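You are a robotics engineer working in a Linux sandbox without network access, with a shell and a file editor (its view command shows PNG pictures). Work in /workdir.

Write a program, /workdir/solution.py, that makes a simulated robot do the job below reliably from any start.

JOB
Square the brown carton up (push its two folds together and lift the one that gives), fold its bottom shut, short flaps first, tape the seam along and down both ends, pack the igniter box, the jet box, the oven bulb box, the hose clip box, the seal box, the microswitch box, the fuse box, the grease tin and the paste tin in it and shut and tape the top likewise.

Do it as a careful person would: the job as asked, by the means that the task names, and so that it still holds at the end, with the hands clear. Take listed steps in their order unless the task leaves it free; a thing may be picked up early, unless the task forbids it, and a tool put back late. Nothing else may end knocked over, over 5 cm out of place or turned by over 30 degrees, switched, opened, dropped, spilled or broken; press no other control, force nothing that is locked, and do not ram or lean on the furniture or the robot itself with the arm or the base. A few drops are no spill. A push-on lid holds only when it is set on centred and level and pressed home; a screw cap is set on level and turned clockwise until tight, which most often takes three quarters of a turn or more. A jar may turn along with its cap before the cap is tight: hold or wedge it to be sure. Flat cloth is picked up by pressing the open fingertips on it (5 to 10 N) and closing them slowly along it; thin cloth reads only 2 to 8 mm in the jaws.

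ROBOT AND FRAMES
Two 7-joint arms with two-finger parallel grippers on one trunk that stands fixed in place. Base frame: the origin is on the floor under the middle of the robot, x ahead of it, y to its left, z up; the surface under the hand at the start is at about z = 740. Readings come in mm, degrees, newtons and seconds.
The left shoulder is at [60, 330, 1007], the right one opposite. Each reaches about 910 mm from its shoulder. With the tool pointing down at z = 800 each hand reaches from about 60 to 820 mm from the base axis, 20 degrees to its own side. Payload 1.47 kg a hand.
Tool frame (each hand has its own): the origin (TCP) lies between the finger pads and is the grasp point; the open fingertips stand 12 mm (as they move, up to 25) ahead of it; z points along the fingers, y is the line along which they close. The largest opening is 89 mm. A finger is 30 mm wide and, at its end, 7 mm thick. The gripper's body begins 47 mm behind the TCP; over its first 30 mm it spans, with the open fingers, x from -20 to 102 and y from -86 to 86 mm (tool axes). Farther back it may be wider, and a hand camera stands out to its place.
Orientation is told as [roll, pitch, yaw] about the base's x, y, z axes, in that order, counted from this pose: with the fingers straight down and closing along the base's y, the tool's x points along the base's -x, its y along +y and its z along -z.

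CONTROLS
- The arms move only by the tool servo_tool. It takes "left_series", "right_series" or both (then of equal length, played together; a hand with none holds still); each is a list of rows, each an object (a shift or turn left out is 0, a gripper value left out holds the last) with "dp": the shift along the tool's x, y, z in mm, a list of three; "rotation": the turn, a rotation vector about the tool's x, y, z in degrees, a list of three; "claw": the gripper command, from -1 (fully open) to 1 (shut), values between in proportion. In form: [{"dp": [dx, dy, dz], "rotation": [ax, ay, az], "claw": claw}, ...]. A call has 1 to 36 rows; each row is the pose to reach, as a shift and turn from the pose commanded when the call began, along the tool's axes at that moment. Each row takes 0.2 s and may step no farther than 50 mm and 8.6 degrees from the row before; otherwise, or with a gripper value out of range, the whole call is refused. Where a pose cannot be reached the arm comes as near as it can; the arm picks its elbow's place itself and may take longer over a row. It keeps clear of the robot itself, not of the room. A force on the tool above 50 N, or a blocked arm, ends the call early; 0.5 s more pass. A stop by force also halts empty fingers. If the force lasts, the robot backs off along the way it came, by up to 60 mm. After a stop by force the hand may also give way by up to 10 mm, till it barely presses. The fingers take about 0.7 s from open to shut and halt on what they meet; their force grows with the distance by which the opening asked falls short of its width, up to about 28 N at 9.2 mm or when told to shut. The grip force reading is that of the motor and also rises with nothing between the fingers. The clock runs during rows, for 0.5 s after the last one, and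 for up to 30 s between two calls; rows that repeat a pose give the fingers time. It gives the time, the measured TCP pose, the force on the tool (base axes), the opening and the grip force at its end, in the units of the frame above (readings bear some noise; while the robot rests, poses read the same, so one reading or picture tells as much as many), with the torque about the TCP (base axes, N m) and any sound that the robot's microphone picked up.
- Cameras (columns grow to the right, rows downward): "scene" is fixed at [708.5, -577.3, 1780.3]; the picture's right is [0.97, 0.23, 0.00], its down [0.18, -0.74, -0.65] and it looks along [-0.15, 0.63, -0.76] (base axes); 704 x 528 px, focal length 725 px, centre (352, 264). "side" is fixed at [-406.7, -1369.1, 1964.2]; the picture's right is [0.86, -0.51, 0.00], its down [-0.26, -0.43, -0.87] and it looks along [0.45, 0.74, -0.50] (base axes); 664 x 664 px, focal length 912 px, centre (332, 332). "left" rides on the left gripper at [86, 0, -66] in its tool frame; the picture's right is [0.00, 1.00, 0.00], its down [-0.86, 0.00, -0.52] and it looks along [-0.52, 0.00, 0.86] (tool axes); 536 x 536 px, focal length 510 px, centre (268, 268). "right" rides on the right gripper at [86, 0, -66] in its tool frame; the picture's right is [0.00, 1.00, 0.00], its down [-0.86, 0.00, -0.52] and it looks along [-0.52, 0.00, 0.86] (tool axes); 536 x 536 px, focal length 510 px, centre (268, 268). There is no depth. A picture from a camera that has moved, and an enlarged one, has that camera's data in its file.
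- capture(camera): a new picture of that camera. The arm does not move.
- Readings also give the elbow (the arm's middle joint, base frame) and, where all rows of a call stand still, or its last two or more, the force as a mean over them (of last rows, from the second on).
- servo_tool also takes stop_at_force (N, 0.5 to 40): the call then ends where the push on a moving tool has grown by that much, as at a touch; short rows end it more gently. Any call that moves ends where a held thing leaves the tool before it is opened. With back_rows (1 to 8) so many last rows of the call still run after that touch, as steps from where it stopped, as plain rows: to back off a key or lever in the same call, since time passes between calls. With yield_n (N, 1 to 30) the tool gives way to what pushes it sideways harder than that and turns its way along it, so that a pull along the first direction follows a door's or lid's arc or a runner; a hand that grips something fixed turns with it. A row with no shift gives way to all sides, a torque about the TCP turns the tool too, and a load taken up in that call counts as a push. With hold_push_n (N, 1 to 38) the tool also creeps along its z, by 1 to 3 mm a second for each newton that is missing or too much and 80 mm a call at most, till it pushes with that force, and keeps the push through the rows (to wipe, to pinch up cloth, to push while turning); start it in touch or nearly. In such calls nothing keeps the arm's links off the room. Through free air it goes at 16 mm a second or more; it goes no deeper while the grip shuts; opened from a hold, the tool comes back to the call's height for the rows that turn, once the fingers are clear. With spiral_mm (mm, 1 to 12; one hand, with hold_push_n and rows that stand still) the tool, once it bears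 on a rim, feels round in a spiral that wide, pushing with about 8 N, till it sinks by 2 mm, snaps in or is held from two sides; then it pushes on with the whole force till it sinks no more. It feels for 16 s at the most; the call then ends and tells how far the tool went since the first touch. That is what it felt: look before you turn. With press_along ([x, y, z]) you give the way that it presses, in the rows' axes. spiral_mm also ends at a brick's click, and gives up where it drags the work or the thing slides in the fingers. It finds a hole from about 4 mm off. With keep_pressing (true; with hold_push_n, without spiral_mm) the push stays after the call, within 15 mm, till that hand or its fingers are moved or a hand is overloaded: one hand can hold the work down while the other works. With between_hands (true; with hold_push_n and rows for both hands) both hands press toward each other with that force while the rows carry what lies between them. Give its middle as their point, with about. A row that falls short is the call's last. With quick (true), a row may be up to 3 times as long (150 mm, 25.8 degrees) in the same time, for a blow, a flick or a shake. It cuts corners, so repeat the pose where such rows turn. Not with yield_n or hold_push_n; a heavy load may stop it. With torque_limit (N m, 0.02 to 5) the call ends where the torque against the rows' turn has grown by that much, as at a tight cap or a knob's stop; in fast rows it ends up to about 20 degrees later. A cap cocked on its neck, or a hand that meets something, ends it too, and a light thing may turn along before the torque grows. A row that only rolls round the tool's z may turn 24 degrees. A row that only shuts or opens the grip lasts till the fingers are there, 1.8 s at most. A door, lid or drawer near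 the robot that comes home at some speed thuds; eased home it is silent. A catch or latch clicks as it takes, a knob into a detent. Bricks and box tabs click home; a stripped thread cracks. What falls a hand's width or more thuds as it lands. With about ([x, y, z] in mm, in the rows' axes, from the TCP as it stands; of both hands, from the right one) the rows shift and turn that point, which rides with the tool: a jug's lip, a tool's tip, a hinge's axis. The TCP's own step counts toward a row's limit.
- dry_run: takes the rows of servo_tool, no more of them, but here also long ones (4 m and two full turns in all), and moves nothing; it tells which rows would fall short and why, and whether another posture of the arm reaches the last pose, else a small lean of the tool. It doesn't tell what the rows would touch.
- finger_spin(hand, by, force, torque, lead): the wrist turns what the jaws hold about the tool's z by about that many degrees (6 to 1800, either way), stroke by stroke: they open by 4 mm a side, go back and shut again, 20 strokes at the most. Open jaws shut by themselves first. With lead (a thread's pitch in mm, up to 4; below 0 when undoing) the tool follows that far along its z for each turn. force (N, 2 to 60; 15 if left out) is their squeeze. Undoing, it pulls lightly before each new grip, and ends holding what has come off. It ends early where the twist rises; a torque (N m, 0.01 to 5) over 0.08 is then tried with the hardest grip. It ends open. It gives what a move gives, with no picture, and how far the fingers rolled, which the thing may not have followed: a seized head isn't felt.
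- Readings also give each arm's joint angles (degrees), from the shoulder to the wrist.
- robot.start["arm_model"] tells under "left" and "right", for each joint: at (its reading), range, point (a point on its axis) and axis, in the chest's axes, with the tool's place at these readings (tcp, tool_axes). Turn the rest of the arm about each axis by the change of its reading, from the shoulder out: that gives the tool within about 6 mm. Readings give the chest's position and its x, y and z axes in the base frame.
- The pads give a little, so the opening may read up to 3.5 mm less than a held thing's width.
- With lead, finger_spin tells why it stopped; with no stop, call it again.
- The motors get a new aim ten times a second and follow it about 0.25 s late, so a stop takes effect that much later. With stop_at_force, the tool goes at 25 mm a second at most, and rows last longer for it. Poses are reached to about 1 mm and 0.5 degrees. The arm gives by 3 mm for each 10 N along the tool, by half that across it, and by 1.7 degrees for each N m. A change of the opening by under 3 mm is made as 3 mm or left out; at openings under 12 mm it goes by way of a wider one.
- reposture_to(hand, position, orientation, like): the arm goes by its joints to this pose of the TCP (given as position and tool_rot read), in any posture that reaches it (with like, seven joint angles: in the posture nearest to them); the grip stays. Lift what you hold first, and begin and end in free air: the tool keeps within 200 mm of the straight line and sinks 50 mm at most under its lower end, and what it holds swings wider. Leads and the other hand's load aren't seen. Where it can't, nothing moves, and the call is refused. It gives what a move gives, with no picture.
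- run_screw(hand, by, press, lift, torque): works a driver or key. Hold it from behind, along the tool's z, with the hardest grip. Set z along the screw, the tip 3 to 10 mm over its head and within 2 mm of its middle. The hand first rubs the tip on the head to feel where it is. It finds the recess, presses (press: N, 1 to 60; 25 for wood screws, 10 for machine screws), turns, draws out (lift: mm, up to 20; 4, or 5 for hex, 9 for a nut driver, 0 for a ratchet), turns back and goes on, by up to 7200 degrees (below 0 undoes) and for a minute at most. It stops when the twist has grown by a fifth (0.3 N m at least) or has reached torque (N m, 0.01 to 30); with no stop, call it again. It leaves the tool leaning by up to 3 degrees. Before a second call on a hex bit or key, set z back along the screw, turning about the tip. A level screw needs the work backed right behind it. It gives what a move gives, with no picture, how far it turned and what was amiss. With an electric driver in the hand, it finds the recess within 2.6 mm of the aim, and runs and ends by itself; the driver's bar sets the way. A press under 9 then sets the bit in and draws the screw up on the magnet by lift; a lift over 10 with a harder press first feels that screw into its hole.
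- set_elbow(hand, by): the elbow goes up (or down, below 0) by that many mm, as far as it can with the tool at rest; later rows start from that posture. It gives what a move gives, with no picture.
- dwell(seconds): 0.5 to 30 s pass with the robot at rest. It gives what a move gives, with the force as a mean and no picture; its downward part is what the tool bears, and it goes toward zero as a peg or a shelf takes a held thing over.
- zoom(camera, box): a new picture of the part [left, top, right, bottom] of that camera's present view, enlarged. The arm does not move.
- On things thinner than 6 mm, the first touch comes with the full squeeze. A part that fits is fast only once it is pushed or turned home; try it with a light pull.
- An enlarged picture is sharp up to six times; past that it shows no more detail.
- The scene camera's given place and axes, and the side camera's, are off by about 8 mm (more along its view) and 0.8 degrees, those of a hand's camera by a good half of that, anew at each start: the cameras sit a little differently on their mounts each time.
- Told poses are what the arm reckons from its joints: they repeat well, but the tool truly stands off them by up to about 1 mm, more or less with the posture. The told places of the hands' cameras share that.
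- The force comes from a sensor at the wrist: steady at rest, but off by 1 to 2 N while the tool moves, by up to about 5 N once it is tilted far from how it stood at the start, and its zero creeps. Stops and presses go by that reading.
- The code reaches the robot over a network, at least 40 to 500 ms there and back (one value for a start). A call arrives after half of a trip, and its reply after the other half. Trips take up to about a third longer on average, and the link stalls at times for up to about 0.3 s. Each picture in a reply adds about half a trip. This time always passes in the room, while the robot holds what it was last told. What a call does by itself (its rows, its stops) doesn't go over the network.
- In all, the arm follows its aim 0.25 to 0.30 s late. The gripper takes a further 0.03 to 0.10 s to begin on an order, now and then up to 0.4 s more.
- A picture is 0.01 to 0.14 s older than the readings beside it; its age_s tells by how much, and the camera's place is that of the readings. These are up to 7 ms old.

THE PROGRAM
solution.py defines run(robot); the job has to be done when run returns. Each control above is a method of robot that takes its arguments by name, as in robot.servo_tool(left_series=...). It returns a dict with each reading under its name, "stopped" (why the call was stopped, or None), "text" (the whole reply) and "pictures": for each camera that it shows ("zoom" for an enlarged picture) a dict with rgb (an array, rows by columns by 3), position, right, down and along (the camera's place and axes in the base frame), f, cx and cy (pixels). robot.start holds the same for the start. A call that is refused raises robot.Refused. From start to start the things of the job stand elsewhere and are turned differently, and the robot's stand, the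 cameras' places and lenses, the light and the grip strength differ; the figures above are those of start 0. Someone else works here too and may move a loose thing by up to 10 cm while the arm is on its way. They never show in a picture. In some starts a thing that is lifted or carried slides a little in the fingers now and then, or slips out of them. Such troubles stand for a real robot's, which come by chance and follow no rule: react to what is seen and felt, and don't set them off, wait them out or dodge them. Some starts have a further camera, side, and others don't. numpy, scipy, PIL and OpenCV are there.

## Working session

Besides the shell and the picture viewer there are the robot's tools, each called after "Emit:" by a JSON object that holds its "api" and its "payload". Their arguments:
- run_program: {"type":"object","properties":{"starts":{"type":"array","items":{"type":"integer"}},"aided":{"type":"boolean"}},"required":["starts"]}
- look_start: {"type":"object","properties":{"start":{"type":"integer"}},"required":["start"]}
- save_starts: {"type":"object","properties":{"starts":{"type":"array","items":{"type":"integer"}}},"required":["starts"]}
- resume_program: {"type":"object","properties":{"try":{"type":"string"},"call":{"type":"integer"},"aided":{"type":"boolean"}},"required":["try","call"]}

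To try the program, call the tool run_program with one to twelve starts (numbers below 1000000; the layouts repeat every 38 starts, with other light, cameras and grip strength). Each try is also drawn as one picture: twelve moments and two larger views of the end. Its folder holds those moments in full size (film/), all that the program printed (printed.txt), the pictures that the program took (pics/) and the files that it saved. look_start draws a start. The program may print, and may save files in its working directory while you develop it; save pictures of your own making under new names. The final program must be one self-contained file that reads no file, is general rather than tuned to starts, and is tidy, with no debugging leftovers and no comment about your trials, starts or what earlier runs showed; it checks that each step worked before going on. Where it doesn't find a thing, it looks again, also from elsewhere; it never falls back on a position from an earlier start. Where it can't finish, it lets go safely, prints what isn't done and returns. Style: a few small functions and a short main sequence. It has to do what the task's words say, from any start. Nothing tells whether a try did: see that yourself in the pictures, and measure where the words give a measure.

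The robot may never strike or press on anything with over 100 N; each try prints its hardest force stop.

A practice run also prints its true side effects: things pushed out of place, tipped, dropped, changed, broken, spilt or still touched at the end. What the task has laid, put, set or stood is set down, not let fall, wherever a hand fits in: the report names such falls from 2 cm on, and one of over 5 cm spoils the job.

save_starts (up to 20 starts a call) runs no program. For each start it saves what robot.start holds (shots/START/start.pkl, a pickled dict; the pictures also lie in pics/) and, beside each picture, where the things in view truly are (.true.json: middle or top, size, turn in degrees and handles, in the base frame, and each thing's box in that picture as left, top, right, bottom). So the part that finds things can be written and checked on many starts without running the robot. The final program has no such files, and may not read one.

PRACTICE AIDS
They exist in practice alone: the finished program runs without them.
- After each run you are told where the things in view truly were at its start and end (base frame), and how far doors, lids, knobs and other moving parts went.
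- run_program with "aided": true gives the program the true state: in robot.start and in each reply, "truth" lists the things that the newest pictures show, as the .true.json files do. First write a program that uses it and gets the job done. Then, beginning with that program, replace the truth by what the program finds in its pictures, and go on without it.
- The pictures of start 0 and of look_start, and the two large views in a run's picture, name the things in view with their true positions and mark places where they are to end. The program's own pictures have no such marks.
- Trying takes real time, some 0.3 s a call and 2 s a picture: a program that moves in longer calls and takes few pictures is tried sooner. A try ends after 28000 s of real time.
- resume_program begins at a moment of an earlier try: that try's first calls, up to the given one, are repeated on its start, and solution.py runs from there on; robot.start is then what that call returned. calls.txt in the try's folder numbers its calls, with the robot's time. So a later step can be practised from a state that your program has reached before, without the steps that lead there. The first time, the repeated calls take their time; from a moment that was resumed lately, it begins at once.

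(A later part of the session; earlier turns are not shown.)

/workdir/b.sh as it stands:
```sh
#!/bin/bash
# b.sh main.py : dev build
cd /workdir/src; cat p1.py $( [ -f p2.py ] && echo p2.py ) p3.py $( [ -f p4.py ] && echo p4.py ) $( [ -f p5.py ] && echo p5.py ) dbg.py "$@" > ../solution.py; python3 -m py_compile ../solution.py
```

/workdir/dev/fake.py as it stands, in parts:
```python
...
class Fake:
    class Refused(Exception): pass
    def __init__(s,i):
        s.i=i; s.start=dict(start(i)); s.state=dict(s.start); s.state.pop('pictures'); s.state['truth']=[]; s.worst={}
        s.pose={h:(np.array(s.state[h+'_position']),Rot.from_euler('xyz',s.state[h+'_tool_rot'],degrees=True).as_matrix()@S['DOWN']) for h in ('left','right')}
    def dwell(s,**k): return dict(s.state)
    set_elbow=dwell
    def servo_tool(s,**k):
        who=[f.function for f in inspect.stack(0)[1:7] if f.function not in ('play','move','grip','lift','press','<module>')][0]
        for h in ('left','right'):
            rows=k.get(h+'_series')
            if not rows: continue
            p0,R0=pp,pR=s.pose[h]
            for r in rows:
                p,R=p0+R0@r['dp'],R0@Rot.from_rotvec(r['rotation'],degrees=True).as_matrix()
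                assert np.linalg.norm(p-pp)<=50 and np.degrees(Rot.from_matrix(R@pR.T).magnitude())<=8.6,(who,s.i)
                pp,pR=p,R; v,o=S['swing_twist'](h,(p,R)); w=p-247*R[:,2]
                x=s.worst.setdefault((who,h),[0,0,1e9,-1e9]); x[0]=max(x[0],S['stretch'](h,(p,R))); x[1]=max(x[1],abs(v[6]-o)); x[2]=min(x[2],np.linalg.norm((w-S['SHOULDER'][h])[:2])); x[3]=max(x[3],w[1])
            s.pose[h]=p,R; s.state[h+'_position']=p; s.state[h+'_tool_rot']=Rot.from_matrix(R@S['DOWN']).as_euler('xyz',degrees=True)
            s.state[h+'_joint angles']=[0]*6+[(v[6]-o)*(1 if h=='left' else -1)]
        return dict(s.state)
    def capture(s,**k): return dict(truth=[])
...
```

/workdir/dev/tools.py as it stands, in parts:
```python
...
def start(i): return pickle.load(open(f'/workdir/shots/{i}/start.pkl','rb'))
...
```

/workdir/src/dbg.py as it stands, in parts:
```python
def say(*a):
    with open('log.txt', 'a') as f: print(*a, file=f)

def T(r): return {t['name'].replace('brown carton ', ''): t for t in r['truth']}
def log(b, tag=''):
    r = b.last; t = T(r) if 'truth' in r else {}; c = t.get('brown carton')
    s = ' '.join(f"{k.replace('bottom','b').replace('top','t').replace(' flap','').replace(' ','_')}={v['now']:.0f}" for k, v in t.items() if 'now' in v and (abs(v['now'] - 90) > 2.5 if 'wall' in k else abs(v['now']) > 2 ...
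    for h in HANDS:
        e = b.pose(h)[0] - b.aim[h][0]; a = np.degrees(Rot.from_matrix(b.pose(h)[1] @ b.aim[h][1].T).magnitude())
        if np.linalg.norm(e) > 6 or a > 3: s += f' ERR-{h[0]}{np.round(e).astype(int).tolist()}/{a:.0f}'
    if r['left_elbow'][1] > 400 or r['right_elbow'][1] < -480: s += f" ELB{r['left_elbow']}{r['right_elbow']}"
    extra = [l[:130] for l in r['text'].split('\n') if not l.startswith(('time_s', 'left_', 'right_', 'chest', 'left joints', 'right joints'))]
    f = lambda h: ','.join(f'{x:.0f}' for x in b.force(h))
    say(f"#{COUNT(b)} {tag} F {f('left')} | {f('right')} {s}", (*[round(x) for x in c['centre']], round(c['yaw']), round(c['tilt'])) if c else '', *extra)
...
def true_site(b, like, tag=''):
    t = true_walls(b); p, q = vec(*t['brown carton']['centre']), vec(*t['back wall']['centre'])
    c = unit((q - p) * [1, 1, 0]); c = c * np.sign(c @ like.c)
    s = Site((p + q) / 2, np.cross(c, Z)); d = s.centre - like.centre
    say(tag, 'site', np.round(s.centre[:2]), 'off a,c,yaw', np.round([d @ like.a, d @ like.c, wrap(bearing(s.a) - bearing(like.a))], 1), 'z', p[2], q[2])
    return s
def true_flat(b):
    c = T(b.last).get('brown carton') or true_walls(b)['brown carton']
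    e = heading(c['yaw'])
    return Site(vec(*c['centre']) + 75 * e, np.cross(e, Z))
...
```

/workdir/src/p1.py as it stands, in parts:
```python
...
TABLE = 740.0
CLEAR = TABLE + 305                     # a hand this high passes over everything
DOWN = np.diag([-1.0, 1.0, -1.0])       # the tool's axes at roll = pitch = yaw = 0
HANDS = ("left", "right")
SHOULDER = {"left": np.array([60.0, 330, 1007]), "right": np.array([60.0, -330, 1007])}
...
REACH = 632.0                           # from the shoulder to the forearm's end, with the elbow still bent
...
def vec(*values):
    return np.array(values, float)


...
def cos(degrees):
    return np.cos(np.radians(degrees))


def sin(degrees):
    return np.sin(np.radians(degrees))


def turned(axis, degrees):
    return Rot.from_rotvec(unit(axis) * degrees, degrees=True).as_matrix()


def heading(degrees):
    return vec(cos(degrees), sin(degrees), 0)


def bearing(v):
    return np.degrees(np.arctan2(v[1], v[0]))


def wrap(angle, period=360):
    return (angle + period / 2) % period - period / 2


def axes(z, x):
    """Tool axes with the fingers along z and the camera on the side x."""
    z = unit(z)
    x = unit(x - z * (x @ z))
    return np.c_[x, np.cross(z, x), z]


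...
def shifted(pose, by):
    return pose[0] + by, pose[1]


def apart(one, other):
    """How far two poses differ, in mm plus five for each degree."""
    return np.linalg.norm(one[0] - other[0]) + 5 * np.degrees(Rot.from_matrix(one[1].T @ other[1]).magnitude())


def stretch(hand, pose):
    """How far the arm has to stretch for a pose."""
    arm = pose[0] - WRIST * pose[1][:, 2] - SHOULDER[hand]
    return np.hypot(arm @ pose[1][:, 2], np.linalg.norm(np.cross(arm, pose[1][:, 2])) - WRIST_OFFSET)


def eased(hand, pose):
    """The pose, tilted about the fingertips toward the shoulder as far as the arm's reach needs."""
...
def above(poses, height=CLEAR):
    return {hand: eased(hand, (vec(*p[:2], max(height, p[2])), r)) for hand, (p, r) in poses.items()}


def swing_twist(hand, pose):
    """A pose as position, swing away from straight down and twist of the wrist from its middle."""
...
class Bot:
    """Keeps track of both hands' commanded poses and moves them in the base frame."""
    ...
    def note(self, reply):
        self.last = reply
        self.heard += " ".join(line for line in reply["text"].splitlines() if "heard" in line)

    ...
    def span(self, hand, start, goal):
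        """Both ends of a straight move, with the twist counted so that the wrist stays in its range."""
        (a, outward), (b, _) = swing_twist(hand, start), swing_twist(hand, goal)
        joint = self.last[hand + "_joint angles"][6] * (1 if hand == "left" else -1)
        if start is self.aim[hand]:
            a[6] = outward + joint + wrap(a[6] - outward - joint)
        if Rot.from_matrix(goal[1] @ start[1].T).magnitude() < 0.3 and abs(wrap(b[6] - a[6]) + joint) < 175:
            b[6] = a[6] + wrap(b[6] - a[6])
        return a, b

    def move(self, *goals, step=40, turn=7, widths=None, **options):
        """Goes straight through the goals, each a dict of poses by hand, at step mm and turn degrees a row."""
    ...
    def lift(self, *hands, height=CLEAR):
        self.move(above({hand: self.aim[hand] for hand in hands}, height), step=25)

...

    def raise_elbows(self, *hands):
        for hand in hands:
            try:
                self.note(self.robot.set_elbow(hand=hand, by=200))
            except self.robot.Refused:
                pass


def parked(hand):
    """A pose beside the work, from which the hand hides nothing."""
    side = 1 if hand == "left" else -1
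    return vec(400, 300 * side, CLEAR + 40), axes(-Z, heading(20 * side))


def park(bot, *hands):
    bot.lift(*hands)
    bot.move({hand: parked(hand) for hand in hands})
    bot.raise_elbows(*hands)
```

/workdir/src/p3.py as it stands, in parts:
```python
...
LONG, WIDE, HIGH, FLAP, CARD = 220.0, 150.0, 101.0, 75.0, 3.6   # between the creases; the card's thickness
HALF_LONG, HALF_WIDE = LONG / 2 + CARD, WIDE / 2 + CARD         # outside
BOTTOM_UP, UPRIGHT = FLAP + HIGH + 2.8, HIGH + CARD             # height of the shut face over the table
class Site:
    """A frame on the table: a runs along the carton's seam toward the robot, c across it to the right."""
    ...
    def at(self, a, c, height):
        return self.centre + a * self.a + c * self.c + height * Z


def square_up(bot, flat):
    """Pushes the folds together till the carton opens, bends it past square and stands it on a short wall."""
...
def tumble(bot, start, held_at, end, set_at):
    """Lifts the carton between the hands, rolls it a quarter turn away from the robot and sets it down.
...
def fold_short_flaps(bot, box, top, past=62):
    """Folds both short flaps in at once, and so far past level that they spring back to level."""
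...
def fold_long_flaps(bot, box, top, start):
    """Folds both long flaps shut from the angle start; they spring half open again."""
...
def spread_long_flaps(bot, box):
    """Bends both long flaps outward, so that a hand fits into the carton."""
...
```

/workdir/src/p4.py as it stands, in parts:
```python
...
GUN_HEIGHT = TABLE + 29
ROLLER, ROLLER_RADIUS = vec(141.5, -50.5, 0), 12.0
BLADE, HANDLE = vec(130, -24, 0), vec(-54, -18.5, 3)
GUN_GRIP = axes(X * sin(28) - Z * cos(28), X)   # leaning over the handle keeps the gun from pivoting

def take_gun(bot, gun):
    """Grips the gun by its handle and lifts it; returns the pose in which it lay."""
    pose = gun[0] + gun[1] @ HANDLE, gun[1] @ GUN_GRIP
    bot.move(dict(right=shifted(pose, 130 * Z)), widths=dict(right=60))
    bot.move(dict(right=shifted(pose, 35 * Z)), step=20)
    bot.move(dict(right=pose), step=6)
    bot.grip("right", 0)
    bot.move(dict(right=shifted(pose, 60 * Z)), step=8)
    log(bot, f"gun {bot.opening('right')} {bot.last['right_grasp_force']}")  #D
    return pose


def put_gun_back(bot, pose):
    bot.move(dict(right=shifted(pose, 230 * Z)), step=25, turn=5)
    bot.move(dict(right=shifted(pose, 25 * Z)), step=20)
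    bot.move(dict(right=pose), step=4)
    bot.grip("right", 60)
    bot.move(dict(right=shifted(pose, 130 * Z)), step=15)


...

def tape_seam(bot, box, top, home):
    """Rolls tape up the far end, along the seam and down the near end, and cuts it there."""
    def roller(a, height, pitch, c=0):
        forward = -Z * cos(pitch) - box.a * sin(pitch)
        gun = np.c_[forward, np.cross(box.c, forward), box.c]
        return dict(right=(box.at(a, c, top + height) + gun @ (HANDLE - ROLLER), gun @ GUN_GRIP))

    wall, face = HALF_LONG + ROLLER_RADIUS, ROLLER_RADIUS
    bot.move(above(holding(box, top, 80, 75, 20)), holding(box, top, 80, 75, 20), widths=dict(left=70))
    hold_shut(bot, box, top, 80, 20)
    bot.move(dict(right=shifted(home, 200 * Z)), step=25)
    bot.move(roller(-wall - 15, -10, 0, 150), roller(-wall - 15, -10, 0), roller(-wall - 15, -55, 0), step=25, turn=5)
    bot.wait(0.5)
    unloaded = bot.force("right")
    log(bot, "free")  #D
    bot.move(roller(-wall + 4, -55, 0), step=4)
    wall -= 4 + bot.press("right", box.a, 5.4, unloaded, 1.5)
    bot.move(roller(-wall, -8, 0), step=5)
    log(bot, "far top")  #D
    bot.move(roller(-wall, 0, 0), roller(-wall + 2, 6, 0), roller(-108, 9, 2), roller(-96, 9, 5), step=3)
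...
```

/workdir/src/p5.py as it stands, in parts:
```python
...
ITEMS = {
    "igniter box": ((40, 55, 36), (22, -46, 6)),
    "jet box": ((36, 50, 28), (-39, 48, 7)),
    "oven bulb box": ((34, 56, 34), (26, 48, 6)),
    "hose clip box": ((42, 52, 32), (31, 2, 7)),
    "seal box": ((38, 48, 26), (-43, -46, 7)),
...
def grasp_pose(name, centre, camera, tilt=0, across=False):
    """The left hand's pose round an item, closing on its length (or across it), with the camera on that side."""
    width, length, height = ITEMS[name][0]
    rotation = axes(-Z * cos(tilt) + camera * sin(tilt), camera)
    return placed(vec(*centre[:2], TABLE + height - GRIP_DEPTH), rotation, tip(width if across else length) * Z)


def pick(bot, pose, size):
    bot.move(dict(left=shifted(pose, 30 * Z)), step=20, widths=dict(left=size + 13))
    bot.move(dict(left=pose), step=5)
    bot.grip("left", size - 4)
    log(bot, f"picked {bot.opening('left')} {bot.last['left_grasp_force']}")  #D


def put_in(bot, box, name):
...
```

View /workdir/v/m.png

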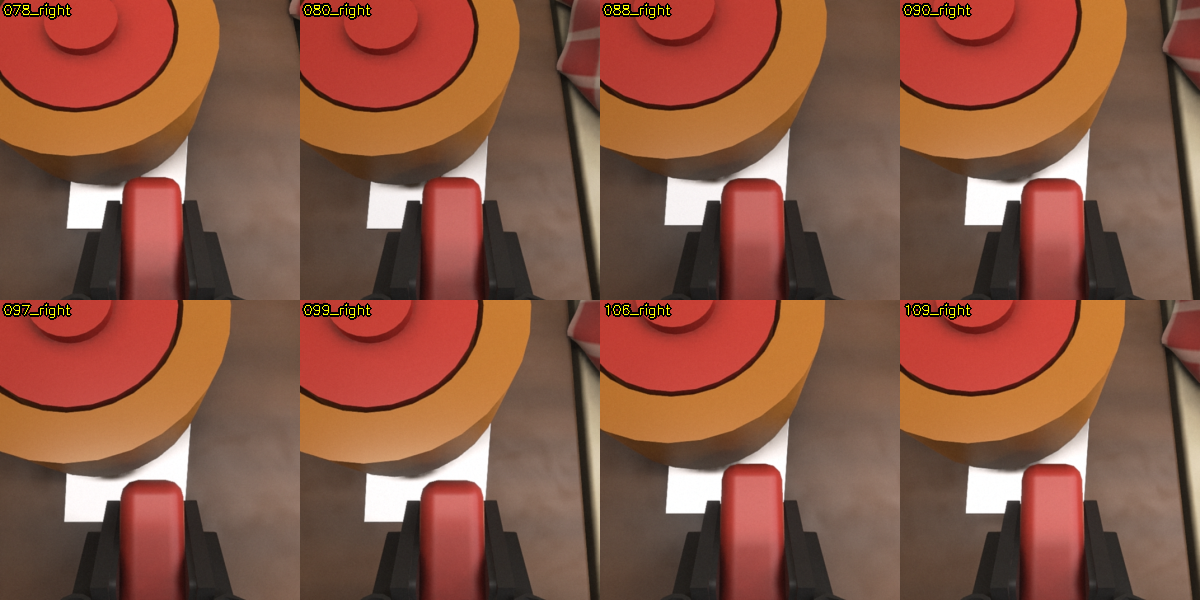

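```bash
cd /workdir; sed -i 's/GUN_GRIP = axes(X \* sin(28) - Z \* cos(28), X) .*/GUN_GRIP = axes(X * sin(46) - Z * cos(46), X)   # at this lean the handle rests against the palm and cannot pivot/; s/vec(-54, -18.5, 3)/vec(-56, -18.5, 3)/; s/widths=dict(right=60))/widths=dict(right=46))/; s/bot.grip("right", 60)/bot.grip("right", 46)/' src/p4.py; ./b.sh m2.py; python3 dev/fake.py | grep -E "gun|tape_seam r"
```

```text
take_gun r stretch 540@8 twist 44@23 near 177@11 y -96@10
tape_seam r stretch 638@31 twist 173@11 near 177@11 y -27@8
put_gun_back r stretch 378@8 twist 113@11 near 177@11 y -130@10
```

```bash
cd /workdir; sed -n '44,52p' runs/030_start20/calls.txt | tr '\n' ';'; cat > src/m2.py <<'E'
def true_thing(b, name, cam):
    return T(b.robot.capture(camera=cam)).get(name) or T(b.robot.capture(camera='scene'))[name]

def taping(bot, box, top, flat):
    box = true_site(bot, box, 'long')
    bot.move(dict(right=eased('right', (vec(flat.centre[0] - 40, flat.centre[1] - 270, 1080), axes(-Z, X)))), widths=dict(right=89))
    g = true_thing(bot, 'red tape gun', 'right')
    home = take_gun(bot, (vec(*g['centre'][:2], GUN_HEIGHT), turned(Z, g['yaw'])))
    tape_seam(bot, box, top, home)
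    put_gun_back(bot, home)
    park(bot, *HANDS)
    bot.robot.capture(camera='scene')

def folding(bot, box, top, start):
    fold_short_flaps(bot, box, top)
    park(bot, *HANDS)
    box = true_site(bot, box, 'short')
    fold_long_flaps(bot, box, top, start)
    park(bot, *HANDS)

def packing(bot, box):
    for name in ITEMS:
        t = true_thing(bot, name, 'left'); centre = vec(*t['centre']); out = bearing(centre - SHOULDER['left'])
        camera = heading(out + (wrap(t['yaw'] - out, 180) if 'box' in name else 0))
        pose = grasp_pose(name, centre, camera)
        if stretch('left', shifted(pose, 40 * Z)) > REACH: say('too far', name); continue
        bot.move(above(dict(left=pose), TABLE + 250))
        pick(bot, pose, ITEMS[name][0][1])
        put_in(bot, box, name)
        park(bot, 'left')
    bot.move(dict(left=(box.at(0, -60, 290), axes(-Z, box.c))), widths=dict(left=89))
    for k, t in T(bot.robot.capture(camera='left')).items():
        if k in ITEMS: d = vec(*t['centre']) - box.centre; say(k, np.round([d @ box.a, d @ box.c, d[2]]), ITEMS[k][1], t['tilt'])
    park(bot, 'left')

def run(robot):
    bot = Bot(robot)
    flat = Site(vec(*FLAT), -X) if STAGE else None
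    if STAGE == 0: park(bot, *HANDS); flat = true_flat(bot)
    near = min(flat.at(a, c, 0)[0] for a in (-126, 126) for c in (-185, 185))
    site = Site(vec(max(near + 80, min(540, flat.centre[0] + 30)), 40), heading(165))
    def mark(k): say('== stage', k, 'at', bot.last['time_s']); return STAGE <= k <= END
    if mark(0):
        box = square_up(bot, flat)
        bot.lift(*HANDS)
        tumble(bot, true_site(bot, box, 'squared'), (0, HALF_LONG), site, (0, FLAP + 1 + HIGH / 2))
        park(bot, *HANDS)
    if mark(1): folding(bot, true_site(bot, site, 'bottom up'), BOTTOM_UP, -15)
    if mark(2): taping(bot, site, BOTTOM_UP, flat)
    if mark(3):
        tumble(bot, true_site(bot, site, 'taped'), (0, BOTTOM_UP - 66), site, (-20, HALF_LONG))
        box = true_site(bot, Site(site.at(-34, 0, 0), site.a), 'on end')
        tumble(bot, box, (14, HALF_LONG), site, (0, 66))
        park(bot, *HANDS)
    if mark(4): spread_long_flaps(bot, true_site(bot, site, 'upright')); park(bot, *HANDS)
    if mark(5): packing(bot, true_site(bot, site, 'spread'))
    if mark(6): folding(bot, true_site(bot, site, 'packed'), UPRIGHT, -80)
    if mark(7): taping(bot, site, UPRIGHT, flat); true_site(bot, site, 'end')
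E
echo "STAGE, END, FLAT = 2, 9, (624, 20)" > src/st.py; ./b.sh m2.py st.py
```

```text
44 132.7 s servo_tool;45 133.8 s set_elbow;46 134.9 s set_elbow;47 135.2 s capture;48 137.0 s servo_tool;49 137.2 s capture;50 139.1 s servo_tool;51 140.9 s servo_tool;52 142.8 s servo_tool;
```

Emit:
{"api": "resume_program", "payload": {"try": "030_start20", "call": 46, "aided": true}}

```text
start 20: the program crashed; ended at 167 s after 16 calls; force stops 0; side effects: spares carton back bottom is still touched; spares carton front bottom is still touched; tape gun is still touched; picture: runs/033_start20/film.png
truly, at the start (base frame, mm): brown carton middle [624.0, 95.0, 742.0], turned -90.0 degrees; igniter box middle [515.0, 336.0, 758.0], turned 148.0 degrees; brown carton inside top [579.0, 95.0, 818.0], turned -90.0 degrees; jet box middle [499.0, 263.0, 754.0], turned -4.0 degrees; oven bulb box middle [602.0, 360.0, 757.0], turned -93.0 degrees; hose clip box middle [704.0, 252.0, 756.0], turned 81.0 degrees; seal box middle [703.0, 393.0, 753.0], turned 108.0 degrees; microswitch box middle [820.0, 202.0, 755.0], turned -143.0 degrees; fuse box middle [599.0, 241.0, 752.0], turned 95.0 degrees; grease tin middle [811.0, 301.0, 756.0], turned -47.0 degrees; paste tin middle [824.0, 108.0, 756.0], turned 46.0 degrees; brown carton back bottom flap middle [535.0, -55.0, 751.0], turned to 0.0 degrees (shut 90.0, open 0.0); brown carton right bottom flap middle [539.0, -90.0, 744.0], turned to -0.0 degrees (shut 90.0, open 0.0); brown carton back wall middle [624.0, -55.0, 751.0], turned to 178.0 degrees (shut 90.0, open 0.0); brown carton right wall middle [624.0, -90.0, 744.0], turned to 2.0 degrees (shut 90.0, open 0.0); brown carton left bottom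 flap middle [539.0, 130.0, 748.0], turned to 0.0 degrees (shut 90.0, open 0.0)
truly, at the end (base frame, mm): brown carton middle [602.0, 110.0, 866.0], turned 164.0 degrees; igniter box middle [515.0, 336.0, 758.0], turned 148.0 degrees; brown carton inside top [581.0, 37.0, 911.0], turned 164.0 degrees; jet box middle [499.0, 263.0, 754.0], turned -4.0 degrees; oven bulb box middle [602.0, 360.0, 757.0], turned -93.0 degrees; hose clip box middle [704.0, 252.0, 756.0], turned 81.0 degrees; seal box middle [703.0, 393.0, 753.0], turned 108.0 degrees; microswitch box middle [820.0, 202.0, 755.0], turned -143.0 degrees; fuse box middle [598.0, 258.0, 752.0], turned 94.0 degrees; grease tin middle [811.0, 301.0, 756.0], turned -47.0 degrees; paste tin middle [824.0, 108.0, 756.0], turned 46.0 degrees; brown carton right bottom flap middle [509.0, 56.0, 912.0], turned to 91.1 degrees (shut 90.0, open 0.0); brown carton right wall middle [472.0, 67.0, 866.0], turned to 89.1 degrees (shut 90.0, open 0.0); red tape gun middle [684.0, -249.0, 1008.0], turned -18.0 degrees; brown carton back bottom flap middle [568.0, 0.0, 917.0], turned to 90.4 degrees (shut 90.0, open 0.0); brown carton front bottom flap middle [591.0, 74.0, 917.0], turned to 90.3 degrees (shut 90.0, open 0.0)
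truly, parts that move: brown carton back bottom flap turns from 90 (shut) to 0 (open) degrees: 0 at the start, 0 to 90.4 on the way, 90.4 at the end; brown carton right bottom flap turns from 90 (shut) to 0 (open) degrees: -0 at the start, -0 to 153.3 on the way, 91.1 at the end; brown carton back wall turns from 90 (shut) to 0 (open) degrees: 178 at the start, 45.6 to 178 on the way, 90.9 at the end; brown carton right wall turns from 90 (shut) to 0 (open) degrees: 2 at the start, 2 to 134.4 on the way, 89.1 at the end; brown carton left bottom flap turns from 90 (shut) to 0 (open) degrees: 0 at the start, 0 to 152.2 on the way, 90.7 at the end; brown carton front bottom flap turns from 90 (shut) to 0 (open) degrees: 0 at the start, 0 to 90.3 on the way, 90.3 at the end; brown carton left wall turns from 90 (shut) to 0 (open) degrees: 2 at the start, 2 to 134.4 on the way, 88.7 at the end; brown carton left top flap turns from 90 (shut) to 0 (open) degrees: 0 at the start, 0 to 0.1 on the way, 0.1 at the end
Traceback (most recent call last):
  File "solution.py", line 597, in run
    if mark(2): taping(bot, site, BOTTOM_UP, flat)
                ~~~~~~^^^^^^^^^^^^^^^^^^^^^^^^^^^^
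  File "solution.py", line 557, in taping
    tape_seam(bot, box, top, home)
    ~~~~~~~~~^^^^^^^^^^^^^^^^^^^^^
  File "solution.py", line 432, in tape_seam
    bot.move(roller(-wall - 15, -10, 0, 150), roller(-wall - 15, -10, 0), roller(-wall - 15, -55, 0), step=25, turn=5)
    ~~~~~~~~^^^^^^^^^^^^^^^^^^^^^^^^^^^^^^^^^^^^^^^^^^^^^^^^^^^^^^^^^^^^^^^^^^^^^^^^^^^^^^^^^^^^^^^^^^^^^^^^^^^^^^^^^^
  File "solution.py", line 196, in move
    self.play(paths, **options)
    ~~~~~~~~~^^^^^^^^^^^^^^^^^^
  File "solution.py", line 172, in play
    raise Trouble(stopped)
<run_path>.Trouble: the right hand could not reach its goal
```

```bash
cd /workdir; sed -E 's/ (right|left)_b=9[01]//g; s/ (front|back)_b=90//g' runs/033_start20/log.txt | cut -c1-200
```

```text
== stage 0 at 134.9
== stage 1 at 134.9
== stage 2 at 134.9
long site [580.  37.] off a,c,yaw [-2.7  2.4 -1.6] z 866.0 866.0
#149 gun 22.0 27.2 F -0,0,-0 | -0,-0,-4 back_b=50 (602, 111, 866, 164, 90)
#159 held F -2,1,16 | -0,-0,-4 ERR-l[3, -1, 12]/1 (602, 110, 866, 164, 90)
#166 STOP F -2,1,16 | -0,-0,-4 ERR-l[3, -1, 12]/1 ERR-r[45, 56, 53]/51 (602, 110, 866, 164, 90) right hand out of reach, approached as far as the arm can: row 14 (row 14: joint 7 at its end (1 is at t
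```

```bash
cd /workdir/src; python3 - <<'E'
s=open('p1.py').read()
a=s.index('''        joint = self.last[hand + "_joint angles"]'''); b=s.index("        return a, b")
s=s[:a]+'''        joint = self.last[hand + "_joint angles"][6] * (1 if hand == "left" else -1)
        if start is self.aim[hand] and min(abs(joint), abs(a[6] - outward)) > 130:
            a[6] = outward + joint + wrap(a[6] - outward - joint)
        if apart((0, start[1]), (0, goal[1])) < 80:
            b[6] = a[6] + wrap(b[6] - a[6])
'''+s[b:]
open('p1.py','w').write(s)
s=open('dbg.py').read()
s=s.replace("l[:130]","l[:330]").replace('''    f = lambda h''','''    if JOINTS: s += ' J' + str([round(x) for x in r[JOINTS + '_joint angles']])
    f = lambda h''')+"JOINTS = None\n"
s=s.replace("else abs(v['now']) > 2))","else abs(v['now']) > 2 and abs(v['now'] - 90.3) > 1.5))")
open('dbg.py','w').write(s)
E
cd ..; echo "STAGE, END, FLAT, JOINTS = 2, 9, (624, 20), 'right'" > src/st.py; ./b.sh m2.py st.py
```

```text
(no output)
```

Emit:
{"api": "resume_program", "payload": {"try": "030_start20", "call": 46, "aided": true}}

```text
start 20: the program crashed; ended at 167 s after 16 calls; force stops 0; side effects: spares carton back bottom is still touched; spares carton front bottom is still touched; tape gun is still touched; picture: runs/034_start20/film.png
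truly, at the start (base frame, mm): brown carton middle [624.0, 95.0, 742.0], turned -90.0 degrees; igniter box middle [515.0, 336.0, 758.0], turned 148.0 degrees; brown carton inside top [579.0, 95.0, 818.0], turned -90.0 degrees; jet box middle [499.0, 263.0, 754.0], turned -4.0 degrees; oven bulb box middle [602.0, 360.0, 757.0], turned -93.0 degrees; hose clip box middle [704.0, 252.0, 756.0], turned 81.0 degrees; seal box middle [703.0, 393.0, 753.0], turned 108.0 degrees; microswitch box middle [820.0, 202.0, 755.0], turned -143.0 degrees; fuse box middle [599.0, 241.0, 752.0], turned 95.0 degrees; grease tin middle [811.0, 301.0, 756.0], turned -47.0 degrees; paste tin middle [824.0, 108.0, 756.0], turned 46.0 degrees; brown carton back bottom flap middle [535.0, -55.0, 751.0], turned to 0.0 degrees (shut 90.0, open 0.0); brown carton right bottom flap middle [539.0, -90.0, 744.0], turned to -0.0 degrees (shut 90.0, open 0.0); brown carton back wall middle [624.0, -55.0, 751.0], turned to 178.0 degrees (shut 90.0, open 0.0); brown carton right wall middle [624.0, -90.0, 744.0], turned to 2.0 degrees (shut 90.0, open 0.0); brown carton left bottom flap middle [539.0, 130.0, 748.0], turned to 0.0 degrees (shut 90.0, open 0.0)
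truly, at the end (base frame, mm): brown carton middle [602.0, 110.0, 866.0], turned 164.0 degrees; igniter box middle [515.0, 336.0, 758.0], turned 148.0 degrees; brown carton inside top [581.0, 37.0, 911.0], turned 164.0 degrees; jet box middle [499.0, 263.0, 754.0], turned -4.0 degrees; oven bulb box middle [602.0, 360.0, 757.0], turned -93.0 degrees; hose clip box middle [704.0, 252.0, 756.0], turned 81.0 degrees; seal box middle [703.0, 393.0, 753.0], turned 108.0 degrees; microswitch box middle [820.0, 202.0, 755.0], turned -143.0 degrees; fuse box middle [598.0, 258.0, 752.0], turned 94.0 degrees; grease tin middle [811.0, 301.0, 756.0], turned -47.0 degrees; paste tin middle [824.0, 108.0, 756.0], turned 46.0 degrees; brown carton right bottom flap middle [509.0, 56.0, 912.0], turned to 91.1 degrees (shut 90.0, open 0.0); brown carton right wall middle [472.0, 67.0, 866.0], turned to 89.1 degrees (shut 90.0, open 0.0); red tape gun middle [684.0, -249.0, 1008.0], turned -18.0 degrees; brown carton back bottom flap middle [568.0, 0.0, 917.0], turned to 90.4 degrees (shut 90.0, open 0.0); brown carton front bottom flap middle [591.0, 74.0, 917.0], turned to 90.3 degrees (shut 90.0, open 0.0)
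truly, parts that move: brown carton back bottom flap turns from 90 (shut) to 0 (open) degrees: 0 at the start, 0 to 90.4 on the way, 90.4 at the end; brown carton right bottom flap turns from 90 (shut) to 0 (open) degrees: -0 at the start, -0 to 91.1 on the way, 91.1 at the end; brown carton back wall turns from 90 (shut) to 0 (open) degrees: 178 at the start, 90.8 to 178 on the way, 90.9 at the end; brown carton right wall turns from 90 (shut) to 0 (open) degrees: 2 at the start, 2 to 89.2 on the way, 89.1 at the end; brown carton left bottom flap turns from 90 (shut) to 0 (open) degrees: 0 at the start, 0 to 90.7 on the way, 90.7 at the end; brown carton front bottom flap turns from 90 (shut) to 0 (open) degrees: 49.5 at the start, 49.5 to 90.3 on the way, 90.3 at the end; brown carton right top flap turns from 90 (shut) to 0 (open) degrees: 0.1 at the start, 0.1 to 0.1 on the way, 0.1 at the end; brown carton back top flap turns from 90 (shut) to 0 (open) degrees: 0.2 at the start, 0.2 to 0.2 on the way, 0.2 at the end
Traceback (most recent call last):
  File "solution.py", line 599, in run
    if mark(2): taping(bot, site, BOTTOM_UP, flat)
                ~~~~~~^^^^^^^^^^^^^^^^^^^^^^^^^^^^
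  File "solution.py", line 559, in taping
    tape_seam(bot, box, top, home)
    ~~~~~~~~~^^^^^^^^^^^^^^^^^^^^^
  File "solution.py", line 432, in tape_seam
    bot.move(roller(-wall - 15, -10, 0, 150), roller(-wall - 15, -10, 0), roller(-wall - 15, -55, 0), step=25, turn=5)
    ~~~~~~~~^^^^^^^^^^^^^^^^^^^^^^^^^^^^^^^^^^^^^^^^^^^^^^^^^^^^^^^^^^^^^^^^^^^^^^^^^^^^^^^^^^^^^^^^^^^^^^^^^^^^^^^^^^
  File "solution.py", line 196, in move
    self.play(paths, **options)
    ~~~~~~~~~^^^^^^^^^^^^^^^^^^
  File "solution.py", line 172, in play
    raise Trouble(stopped)
<run_path>.Trouble: the right hand could not reach its goal
```

```bash
cd /workdir; cut -c1-400 runs/034_start20/log.txt
```

```text
== stage 0 at 134.9
== stage 1 at 134.9
== stage 2 at 134.9
long site [580.  37.] off a,c,yaw [-2.7  2.4 -1.6] z 866.0 866.0
#149 gun 22.0 27.2 F -0,0,-0 | -0,-0,-4 back_b=50 J[58, 38, -66, 145, -38, -41, 55] (602, 111, 866, 164, 90)
#159 held F -2,1,16 | -0,-0,-4  ERR-l[3, -1, 12]/1 J[58, 38, -65, 145, -38, -41, 55] (602, 110, 866, 164, 90)
#166 STOP F -2,1,16 | -0,-0,-4  ERR-l[3, -1, 12]/1 ERR-r[45, 56, 53]/51 J[50, 56, -95, 92, -89, -81, 175] (602, 110, 866, 164, 90) right hand out of reach, approached as far as the arm can: row 14 (row 14: joint 7 at its end (1 is at the shoulder); short by 9.0 mm and 5.0 degrees)
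```

```bash
cd /workdir/src; python3 - <<'E'
s=open('p1.py').read()
s=s.replace('''    def raise_elbows(''','''    def unwind(self, hand, pose):
        """Goes by the joints to a pose with the fingers down, in the plain posture: elbow up, wrist straight."""
        twisted, outward = swing_twist(hand, pose)
        side = 1 if hand == "left" else -1
        like = [side * outward, 10, 0, 95, 0, 85, side * (twisted[6] - outward)]
        orientation = Rot.from_matrix(pose[1] @ DOWN).as_euler("xyz", degrees=True)
        try:
            self.note(self.robot.reposture_to(hand=hand, position=pose[0].tolist(), orientation=orientation.tolist(), like=like))
        except self.robot.Refused as refusal:
            say("refused", refusal)  #D
            return self.move({hand: pose})
        self.aim[hand] = self.pose(hand) if self.last["stopped"] else pose

    def raise_elbows(''')
open('p1.py','w').write(s)
E
cat > m3.py <<'E'
def run(robot):
    bot = Bot(robot); park(bot, *HANDS)
    J = lambda: str([round(x) for x in bot.last['right_joint angles']]).replace(' ', '') + str([round(x) for x in bot.last['right_elbow']]).replace(' ', '')
    say('left', bot.last['left_joint angles'], bot.pose('left')[0], J())
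    for px, th in ((485, 15), (485, 0), (530, 15), (580, 15)):
      for top in (BOTTOM_UP, UPRIGHT):
        box = Site(vec(px, 40), heading(180 - th))
        def roller(a, height, pitch, c=0):
            forward = -Z * cos(pitch) - box.a * sin(pitch)
            gun = np.c_[forward, np.cross(box.c, forward), box.c]
            return dict(right=(box.at(a, c, top + height) + gun @ (HANDLE - ROLLER), gun @ GUN_GRIP))
        bot.unwind('right', (vec(px, -230, 1080), axes(-Z, heading(-30)))); out = [J()]
        try:
            for k, g in enumerate([(-140, -10, 0, 150), (-125, -55, 0), (-96, 9, 5), (30, 5, 40), (95, 5, 50), (120, -8, 52), (120, -72, 52), (125, -72, 30), (170, -72, 34), (170, 40, 34), (60, 40, 15, 170)]):
                bot.move(roller(*g), step=30, turn=6)
                if k in (1, 3, 6, 8, 10): out.append(J())
        except Trouble as e: out.append(f'FAIL {k}')
        say(px, th, round(top), *out)
E
cd ..; ./b.sh m3.py
```

```text
(no output)
```

Emit:
{"api": "run_program", "payload": {"starts": [20], "aided": true}}

```text
start 20: the program ran to its end; ended at 216 s after 100 calls; force stops 0; side effects: none; picture: runs/035_start20/film.png
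truly, at the start (base frame, mm): brown carton middle [624.0, 95.0, 742.0], turned -90.0 degrees; igniter box middle [515.0, 336.0, 758.0], turned 148.0 degrees; brown carton inside top [579.0, 95.0, 818.0], turned -90.0 degrees; jet box middle [499.0, 263.0, 754.0], turned -4.0 degrees; oven bulb box middle [602.0, 360.0, 757.0], turned -93.0 degrees; hose clip box middle [704.0, 252.0, 756.0], turned 81.0 degrees; seal box middle [703.0, 393.0, 753.0], turned 108.0 degrees; microswitch box middle [820.0, 202.0, 755.0], turned -143.0 degrees; fuse box middle [599.0, 241.0, 752.0], turned 95.0 degrees; grease tin middle [811.0, 301.0, 756.0], turned -47.0 degrees; paste tin middle [824.0, 108.0, 756.0], turned 46.0 degrees; brown carton back bottom flap middle [535.0, -55.0, 751.0], turned to 0.0 degrees (shut 90.0, open 0.0); brown carton right bottom flap middle [539.0, -90.0, 744.0], turned to -0.0 degrees (shut 90.0, open 0.0); brown carton back wall middle [624.0, -55.0, 751.0], turned to 178.0 degrees (shut 90.0, open 0.0); brown carton right wall middle [624.0, -90.0, 744.0], turned to 2.0 degrees (shut 90.0, open 0.0); brown carton left bottom flap middle [539.0, 130.0, 748.0], turned to 0.0 degrees (shut 90.0, open 0.0)
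truly, at the end (base frame, mm): brown carton middle [624.0, 95.0, 742.0], turned -90.0 degrees; igniter box middle [515.0, 336.0, 758.0], turned 148.0 degrees; brown carton inside top [579.0, 95.0, 818.0], turned -90.0 degrees; jet box middle [499.0, 263.0, 754.0], turned -4.0 degrees; oven bulb box middle [602.0, 360.0, 757.0], turned -93.0 degrees; hose clip box middle [704.0, 252.0, 756.0], turned 81.0 degrees; seal box middle [703.0, 393.0, 753.0], turned 108.0 degrees; microswitch box middle [820.0, 202.0, 755.0], turned -143.0 degrees; fuse box middle [599.0, 241.0, 752.0], turned 95.0 degrees; grease tin middle [811.0, 301.0, 756.0], turned -47.0 degrees; paste tin middle [824.0, 108.0, 756.0], turned 46.0 degrees; brown carton back bottom flap middle [535.0, -55.0, 751.0], turned to 0.0 degrees (shut 90.0, open 0.0); brown carton right bottom flap middle [539.0, -90.0, 744.0], turned to -0.0 degrees (shut 90.0, open 0.0); brown carton back wall middle [624.0, -55.0, 751.0], turned to 178.0 degrees (shut 90.0, open 0.0); brown carton right wall middle [624.0, -90.0, 744.0], turned to 2.0 degrees (shut 90.0, open 0.0); brown carton left bottom flap middle [539.0, 130.0, 748.0], turned to 0.0 degrees (shut 90.0, open 0.0)
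truly, parts that move: brown carton back bottom flap turns from 90 (shut) to 0 (open) degrees: 0 at the start, 0 to 0 on the way, 0 at the end; brown carton right bottom flap turns from 90 (shut) to 0 (open) degrees: -0 at the start, -0 to -0 on the way, -0 at the end; brown carton back wall turns from 90 (shut) to 0 (open) degrees: 178 at the start, 178 to 178 on the way, 178 at the end; brown carton right wall turns from 90 (shut) to 0 (open) degrees: 2 at the start, 2 to 2 on the way, 2 at the end; brown carton left bottom flap turns from 90 (shut) to 0 (open) degrees: 0 at the start, 0 to 0 on the way, 0 at the end; brown carton front bottom flap turns from 90 (shut) to 0 (open) degrees: 0 at the start, 0 to 0 on the way, 0 at the end; brown carton back top flap turns from 90 (shut) to 0 (open) degrees: 0 at the start, 0 to 0 on the way, 0 at the end; brown carton right top flap turns from 90 (shut) to 0 (open) degrees: -0 at the start, -0 to -0 on the way, -0 at the end
```

```bash
cd /workdir; cut -c1-400 runs/035_start20/log.txt
```

```text
left [-19.4, -28.4, 18.3, 122.8, 8.7, 84.3, 16.2] [ 399.9  300.5 1084.6] [-3,-27,6,123,3,84,22][-24,-320,1292]
485 15 179 [4,-8,9,107,1,81,42][68,-321,1304] [11,18,11,92,42,50,104][194,-294,1270] [14,-32,44,146,34,4,121][-69,-324,1275] [5,-52,83,156,41,-6,143][-170,-297,1193] [17,-41,61,153,38,5,140][-120,-338,1244] [25,-48,-1,143,32,51,111][-106,-409,1241]
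485 15 105 [6,-8,6,107,1,81,42][69,-323,1304] [14,21,9,98,48,43,95][209,-286,1261] [14,-19,54,148,60,-14,97][-13,-304,1294] [-17,-38,113,152,65,-28,125][-114,-227,1226] [5,-25,85,152,68,-16,116][-62,-288,1275] [11,-50,11,153,50,48,95][-130,-358,1235]
485 0 179 [5,-8,7,107,1,81,43][68,-322,1304] [14,30,9,74,40,64,97][242,-275,1236] [30,-33,24,148,65,13,74][-56,-373,1278] [62,-22,31,171,55,-36,101][3,-379,1295] [50,-43,28,166,50,4,108][-68,-441,1252] [35,-37,-18,132,31,60,91][-44,-421,1271]
485 0 105 [6,-8,7,107,1,81,42][71,-323,1304] [14,32,10,82,44,56,90][250,-273,1229] [32,-24,28,146,107,5,32][-18,-350,1294] [10,-55,81,158,162,15,16][-182,-319,1180] [30,-35,51,156,130,5,36][-82,-366,1266] [118,-63,-54,116,137,-60,-29][213,-529,1167]
530 15 179 [10,0,2,98,0,82,42][113,-319,1300] [16,27,3,79,43,55,104][231,-277,1245] [16,-23,36,143,21,0,125][-19,-320,1294] [-4,-43,81,156,27,-15,146][-129,-265,1227] [16,-32,55,152,27,-1,142][-74,-323,1273] [31,-40,-7,138,29,46,110][-64,-412,1265]
530 15 105 [4,1,8,98,0,82,42][114,-319,1299] [10,30,13,87,42,45,99][246,-287,1236] [55,-6,11,141,67,-21,79][63,-309,1304] [66,19,24,147,61,-61,99][97,-194,1269] [58,0,27,147,70,-34,97][64,-278,1300] [100,-40,-52,119,153,-43,-26][131,-485,1251]
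580 15 179 [1,11,11,86,-2,84,42][164,-318,1286] [11,40,10,60,35,60,110][280,-278,1200] [14,-14,35,137,20,-1,120][23,-308,1302] [-16,-34,85,153,25,-21,140][-79,-236,1253] [11,-23,52,149,21,-5,139][-30,-306,1290] [31,-30,-10,131,32,46,104][-24,-390,1286]
580 15 105 [2,10,11,86,-2,84,42][164,-318,1286] [10,40,11,70,39,51,102][283,-279,1198] [130,-5,-70,136,62,-21,76][102,-303,1300] [126,24,-49,150,43,-41,123][5,-186,1262] [121,1,-46,147,56,-28,103][70,-273,1299] [125,-58,-57,114,122,-58,-6][230,-498,1184]
```

```bash
cd /workdir/src; python3 - <<'E'
s=open('p1.py').read()
s=s.replace("like = [side * outward,","like = [-side * outward,")
open('p1.py','w').write(s)
s=open('p4.py').read()
s=s.replace('''    log(bot, f"gun {bot''','''    bot.move(dict(right=shifted(pose, 220 * Z)), step=20)
    bot.unwind("right", ready(pose))
    log(bot, f"gun {bot''')
s=s.replace('''def take_gun(''','''def ready(home):
    """The right hand's pose high over the gun's place, with the fingers down."""
    return vec(min(home[0][0], 540), min(home[0][1], -230), CLEAR + 35), axes(-Z, heading(-20))


def take_gun(''')
s=s.replace('''    bot.move(dict(right=shifted(pose, 230 * Z)), step=25, turn=5)
''','''    bot.unwind("right", ready(pose))
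    bot.move(dict(right=shifted(pose, 200 * Z)), step=25, turn=5)
''')
s=s.replace('''    bot.move(dict(right=shifted(pose, 130 * Z)), step=15)
''','''    bot.move(dict(right=shifted(pose, 200 * Z)), step=15)
    bot.unwind("right", parked("right"))
''')
s=s.replace('''    bot.move(dict(right=shifted(home, 200 * Z)), step=25)
''','').replace("def tape_seam(bot, box, top, home)","def tape_seam(bot, box, top)")
open('p4.py','w').write(s)
s=open('m2.py').read().replace("top, home)","top)"); open('m2.py','w').write(s)
E
cd ..; sed -i 's/    set_elbow=dwell/    set_elbow=dwell\n    def reposture_to(s,**k): raise s.Refused()/' dev/fake.py; echo "STAGE, END, FLAT, JOINTS = 2, 9, (624, 20), None" > src/st.py; ./b.sh m2.py st.py
```

```text
(no output)
```

Emit:
{"api": "resume_program", "payload": {"try": "030_start20", "call": 46, "aided": true}}

```text
start 20: the program crashed; ended at 227 s after 42 calls; force stops 0; side effects: spares carton back bottom is still touched; spares carton front bottom is still touched; tape gun is still touched; picture: runs/036_start20/film.png
truly, at the start (base frame, mm): brown carton middle [624.0, 95.0, 742.0], turned -90.0 degrees; igniter box middle [515.0, 336.0, 758.0], turned 148.0 degrees; brown carton inside top [579.0, 95.0, 818.0], turned -90.0 degrees; jet box middle [499.0, 263.0, 754.0], turned -4.0 degrees; oven bulb box middle [602.0, 360.0, 757.0], turned -93.0 degrees; hose clip box middle [704.0, 252.0, 756.0], turned 81.0 degrees; seal box middle [703.0, 393.0, 753.0], turned 108.0 degrees; microswitch box middle [820.0, 202.0, 755.0], turned -143.0 degrees; fuse box middle [599.0, 241.0, 752.0], turned 95.0 degrees; grease tin middle [811.0, 301.0, 756.0], turned -47.0 degrees; paste tin middle [824.0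, 108.0, 756.0], turned 46.0 degrees; brown carton back bottom flap middle [535.0, -55.0, 751.0], turned to 0.0 degrees (shut 90.0, open 0.0); brown carton right bottom flap middle [539.0, -90.0, 744.0], turned to -0.0 degrees (shut 90.0, open 0.0); brown carton back wall middle [624.0, -55.0, 751.0], turned to 178.0 degrees (shut 90.0, open 0.0); brown carton right wall middle [624.0, -90.0, 744.0], turned to 2.0 degrees (shut 90.0, open 0.0); brown carton left bottom flap middle [539.0, 130.0, 748.0], turned to 0.0 degrees (shut 90.0, open 0.0)
truly, at the end (base frame, mm): brown carton middle [602.0, 110.0, 866.0], turned 164.0 degrees; igniter box middle [515.0, 336.0, 758.0], turned 148.0 degrees; brown carton inside top [581.0, 36.0, 911.0], turned 164.0 degrees; jet box middle [499.0, 263.0, 754.0], turned -4.0 degrees; oven bulb box middle [602.0, 360.0, 757.0], turned -93.0 degrees; hose clip box middle [704.0, 252.0, 756.0], turned 81.0 degrees; seal box middle [703.0, 393.0, 753.0], turned 108.0 degrees; microswitch box middle [820.0, 202.0, 755.0], turned -143.0 degrees; fuse box middle [598.0, 258.0, 752.0], turned 94.0 degrees; grease tin middle [811.0, 301.0, 756.0], turned -47.0 degrees; paste tin middle [824.0, 108.0, 756.0], turned 46.0 degrees; brown carton left bottom flap middle [651.0, 17.0, 913.0], turned to 90.9 degrees (shut 90.0, open 0.0); brown carton front bottom flap middle [591.0, 73.0, 917.0], turned to 90.4 degrees (shut 90.0, open 0.0); brown carton back bottom flap middle [568.0, -1.0, 917.0], turned to 90.4 degrees (shut 90.0, open 0.0); red tape gun middle [413.0, 86.0, 1045.0], turned -16.0 degrees; brown carton left wall middle [687.0, 6.0, 866.0], turned to 89.1 degrees (shut 90.0, open 0.0)
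truly, parts that move: brown carton back bottom flap turns from 90 (shut) to 0 (open) degrees: 0 at the start, 0 to 90.4 on the way, 90.4 at the end; brown carton right bottom flap turns from 90 (shut) to 0 (open) degrees: -0 at the start, -0 to 91.1 on the way, 91.1 at the end; brown carton back wall turns from 90 (shut) to 0 (open) degrees: 178 at the start, 90.9 to 178 on the way, 90.9 at the end; brown carton right wall turns from 90 (shut) to 0 (open) degrees: 2 at the start, 2 to 89.1 on the way, 89.1 at the end; brown carton left bottom flap turns from 90 (shut) to 0 (open) degrees: 0 at the start, 0 to 90.9 on the way, 90.9 at the end; brown carton front bottom flap turns from 90 (shut) to 0 (open) degrees: 49.5 at the start, 49.5 to 90.4 on the way, 90.4 at the end; brown carton right top flap turns from 90 (shut) to 0 (open) degrees: 0.1 at the start, 0.1 to 0.1 on the way, 0.1 at the end; brown carton back top flap turns from 90 (shut) to 0 (open) degrees: 0.2 at the start, 0.2 to 0.2 on the way, 0.2 at the end
Traceback (most recent call last):
  File "solution.py", line 620, in run
    if mark(2): taping(bot, site, BOTTOM_UP, flat)
                ~~~~~~^^^^^^^^^^^^^^^^^^^^^^^^^^^^
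  File "solution.py", line 580, in taping
    tape_seam(bot, box, top)
    ~~~~~~~~~^^^^^^^^^^^^^^^
  File "solution.py", line 477, in tape_seam
    wall -= bot.press("right", -box.a, 6.5, unloaded, 1.0)
            ~~~~~~~~~^^^^^^^^^^^^^^^^^^^^^^^^^^^^^^^^^^^^^
  File "solution.py", line 216, in press
    raise Trouble(f"the {hand} hand did not meet the carton")
<run_path>.Trouble: the right hand did not meet the carton
```

```bash
cd /workdir; cut -c1-260 runs/036_start20/log.txt
```

```text
== stage 0 at 134.9
== stage 1 at 134.9
== stage 2 at 134.9
long site [580.  37.] off a,c,yaw [-2.7  2.4 -1.6] z 866.0 866.0
refused it found no way there; nothing moved
#157 gun 22.0 27.9 F 0,0,-0 | 0,0,-4 front_b=50 back_b=50 (602, 111, 866, 164, 90)
#166 held F -2,1,16 | 0,-0,-4  ERR-l[3, -1, 12]/1 (602, 110, 866, 164, 90)
#175 free F -2,1,16 | -1,1,-4  ERR-l[3, -1, 11]/1 (602, 110, 866, 164, 90)
#178   press 4.1 F -2,1,16 | 3,-0,-4  ERR-l[3, -1, 11]/1 (602, 110, 866, 164, 90)
#179   press 6.4 F -3,1,17 | 4,-0,-3  ERR-l[3, -1, 11]/1 (602, 110, 866, 164, 90)
#182 far top F -2,1,16 | 4,0,-3  ERR-l[3, -1, 11]/1 (601, 110, 867, 164, 90) heard: rip, rip
#186 on top F -1,0,16 | 0,1,3  ERR-l[3, -1, 11]/1 (602, 110, 866, 164, 90) heard: rip
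#188   press 0.4 F -1,0,16 | 0,1,4  ERR-l[3, -1, 11]/1 (602, 110, 866, 164, 90)
#194 left off F -0,-0,-0 | 0,0,5  (602, 110, 866, 164, 90)
#203 middle F -0,-0,-0 | 0,0,4  (602, 110, 866, 164, 90)
#207 near F -0,-0,-0 | 0,1,4  (602, 110, 866, 164, 90) heard: rip, rip
#216 held F -6,2,16 | 0,0,4  ERR-l[1, 1, 11]/1 (602, 110, 866, 164, 90)
#220 round F -5,2,16 | -5,2,13  ERR-l[1, 1, 11]/1 ERR-r[-6, 1, 10]/4 (602, 110, 866, 164, 90) heard: rip
#221   press 2.1 F -5,2,16 | -2,1,10  ERR-l[1, 1, 11]/1 ERR-r[-3, -1, 9]/4 (602, 110, 866, 164, 90)
#222   press 7.0 F -5,2,16 | -2,1,10  ERR-l[1, 1, 11]/1 ERR-r[-3, 0, 9]/4 (602, 110, 866, 164, 90)
#224   press 11.7 F -5,2,16 | -2,1,10  ERR-l[1, 1, 11]/1 ERR-r[-3, -1, 9]/4 (602, 110, 866, 164, 90)
#225   press 16.8 F -5,2,16 | -2,1,11  ERR-l[1, 1, 11]/1 ERR-r[-4, 0, 9]/4 (602, 110, 866, 164, 90) heard: rip
#226   press 21.5 F -5,2,16 | -2,1,11  ERR-l[1, 1, 11]/1 ERR-r[-4, -1, 9]/4 (602, 110, 866, 164, 90)
#227   press 26.2 F -5,2,16 | -2,1,11  ERR-l[1, 1, 11]/1 ERR-r[-3, 0, 9]/4 (602, 110, 866, 164, 90)
```

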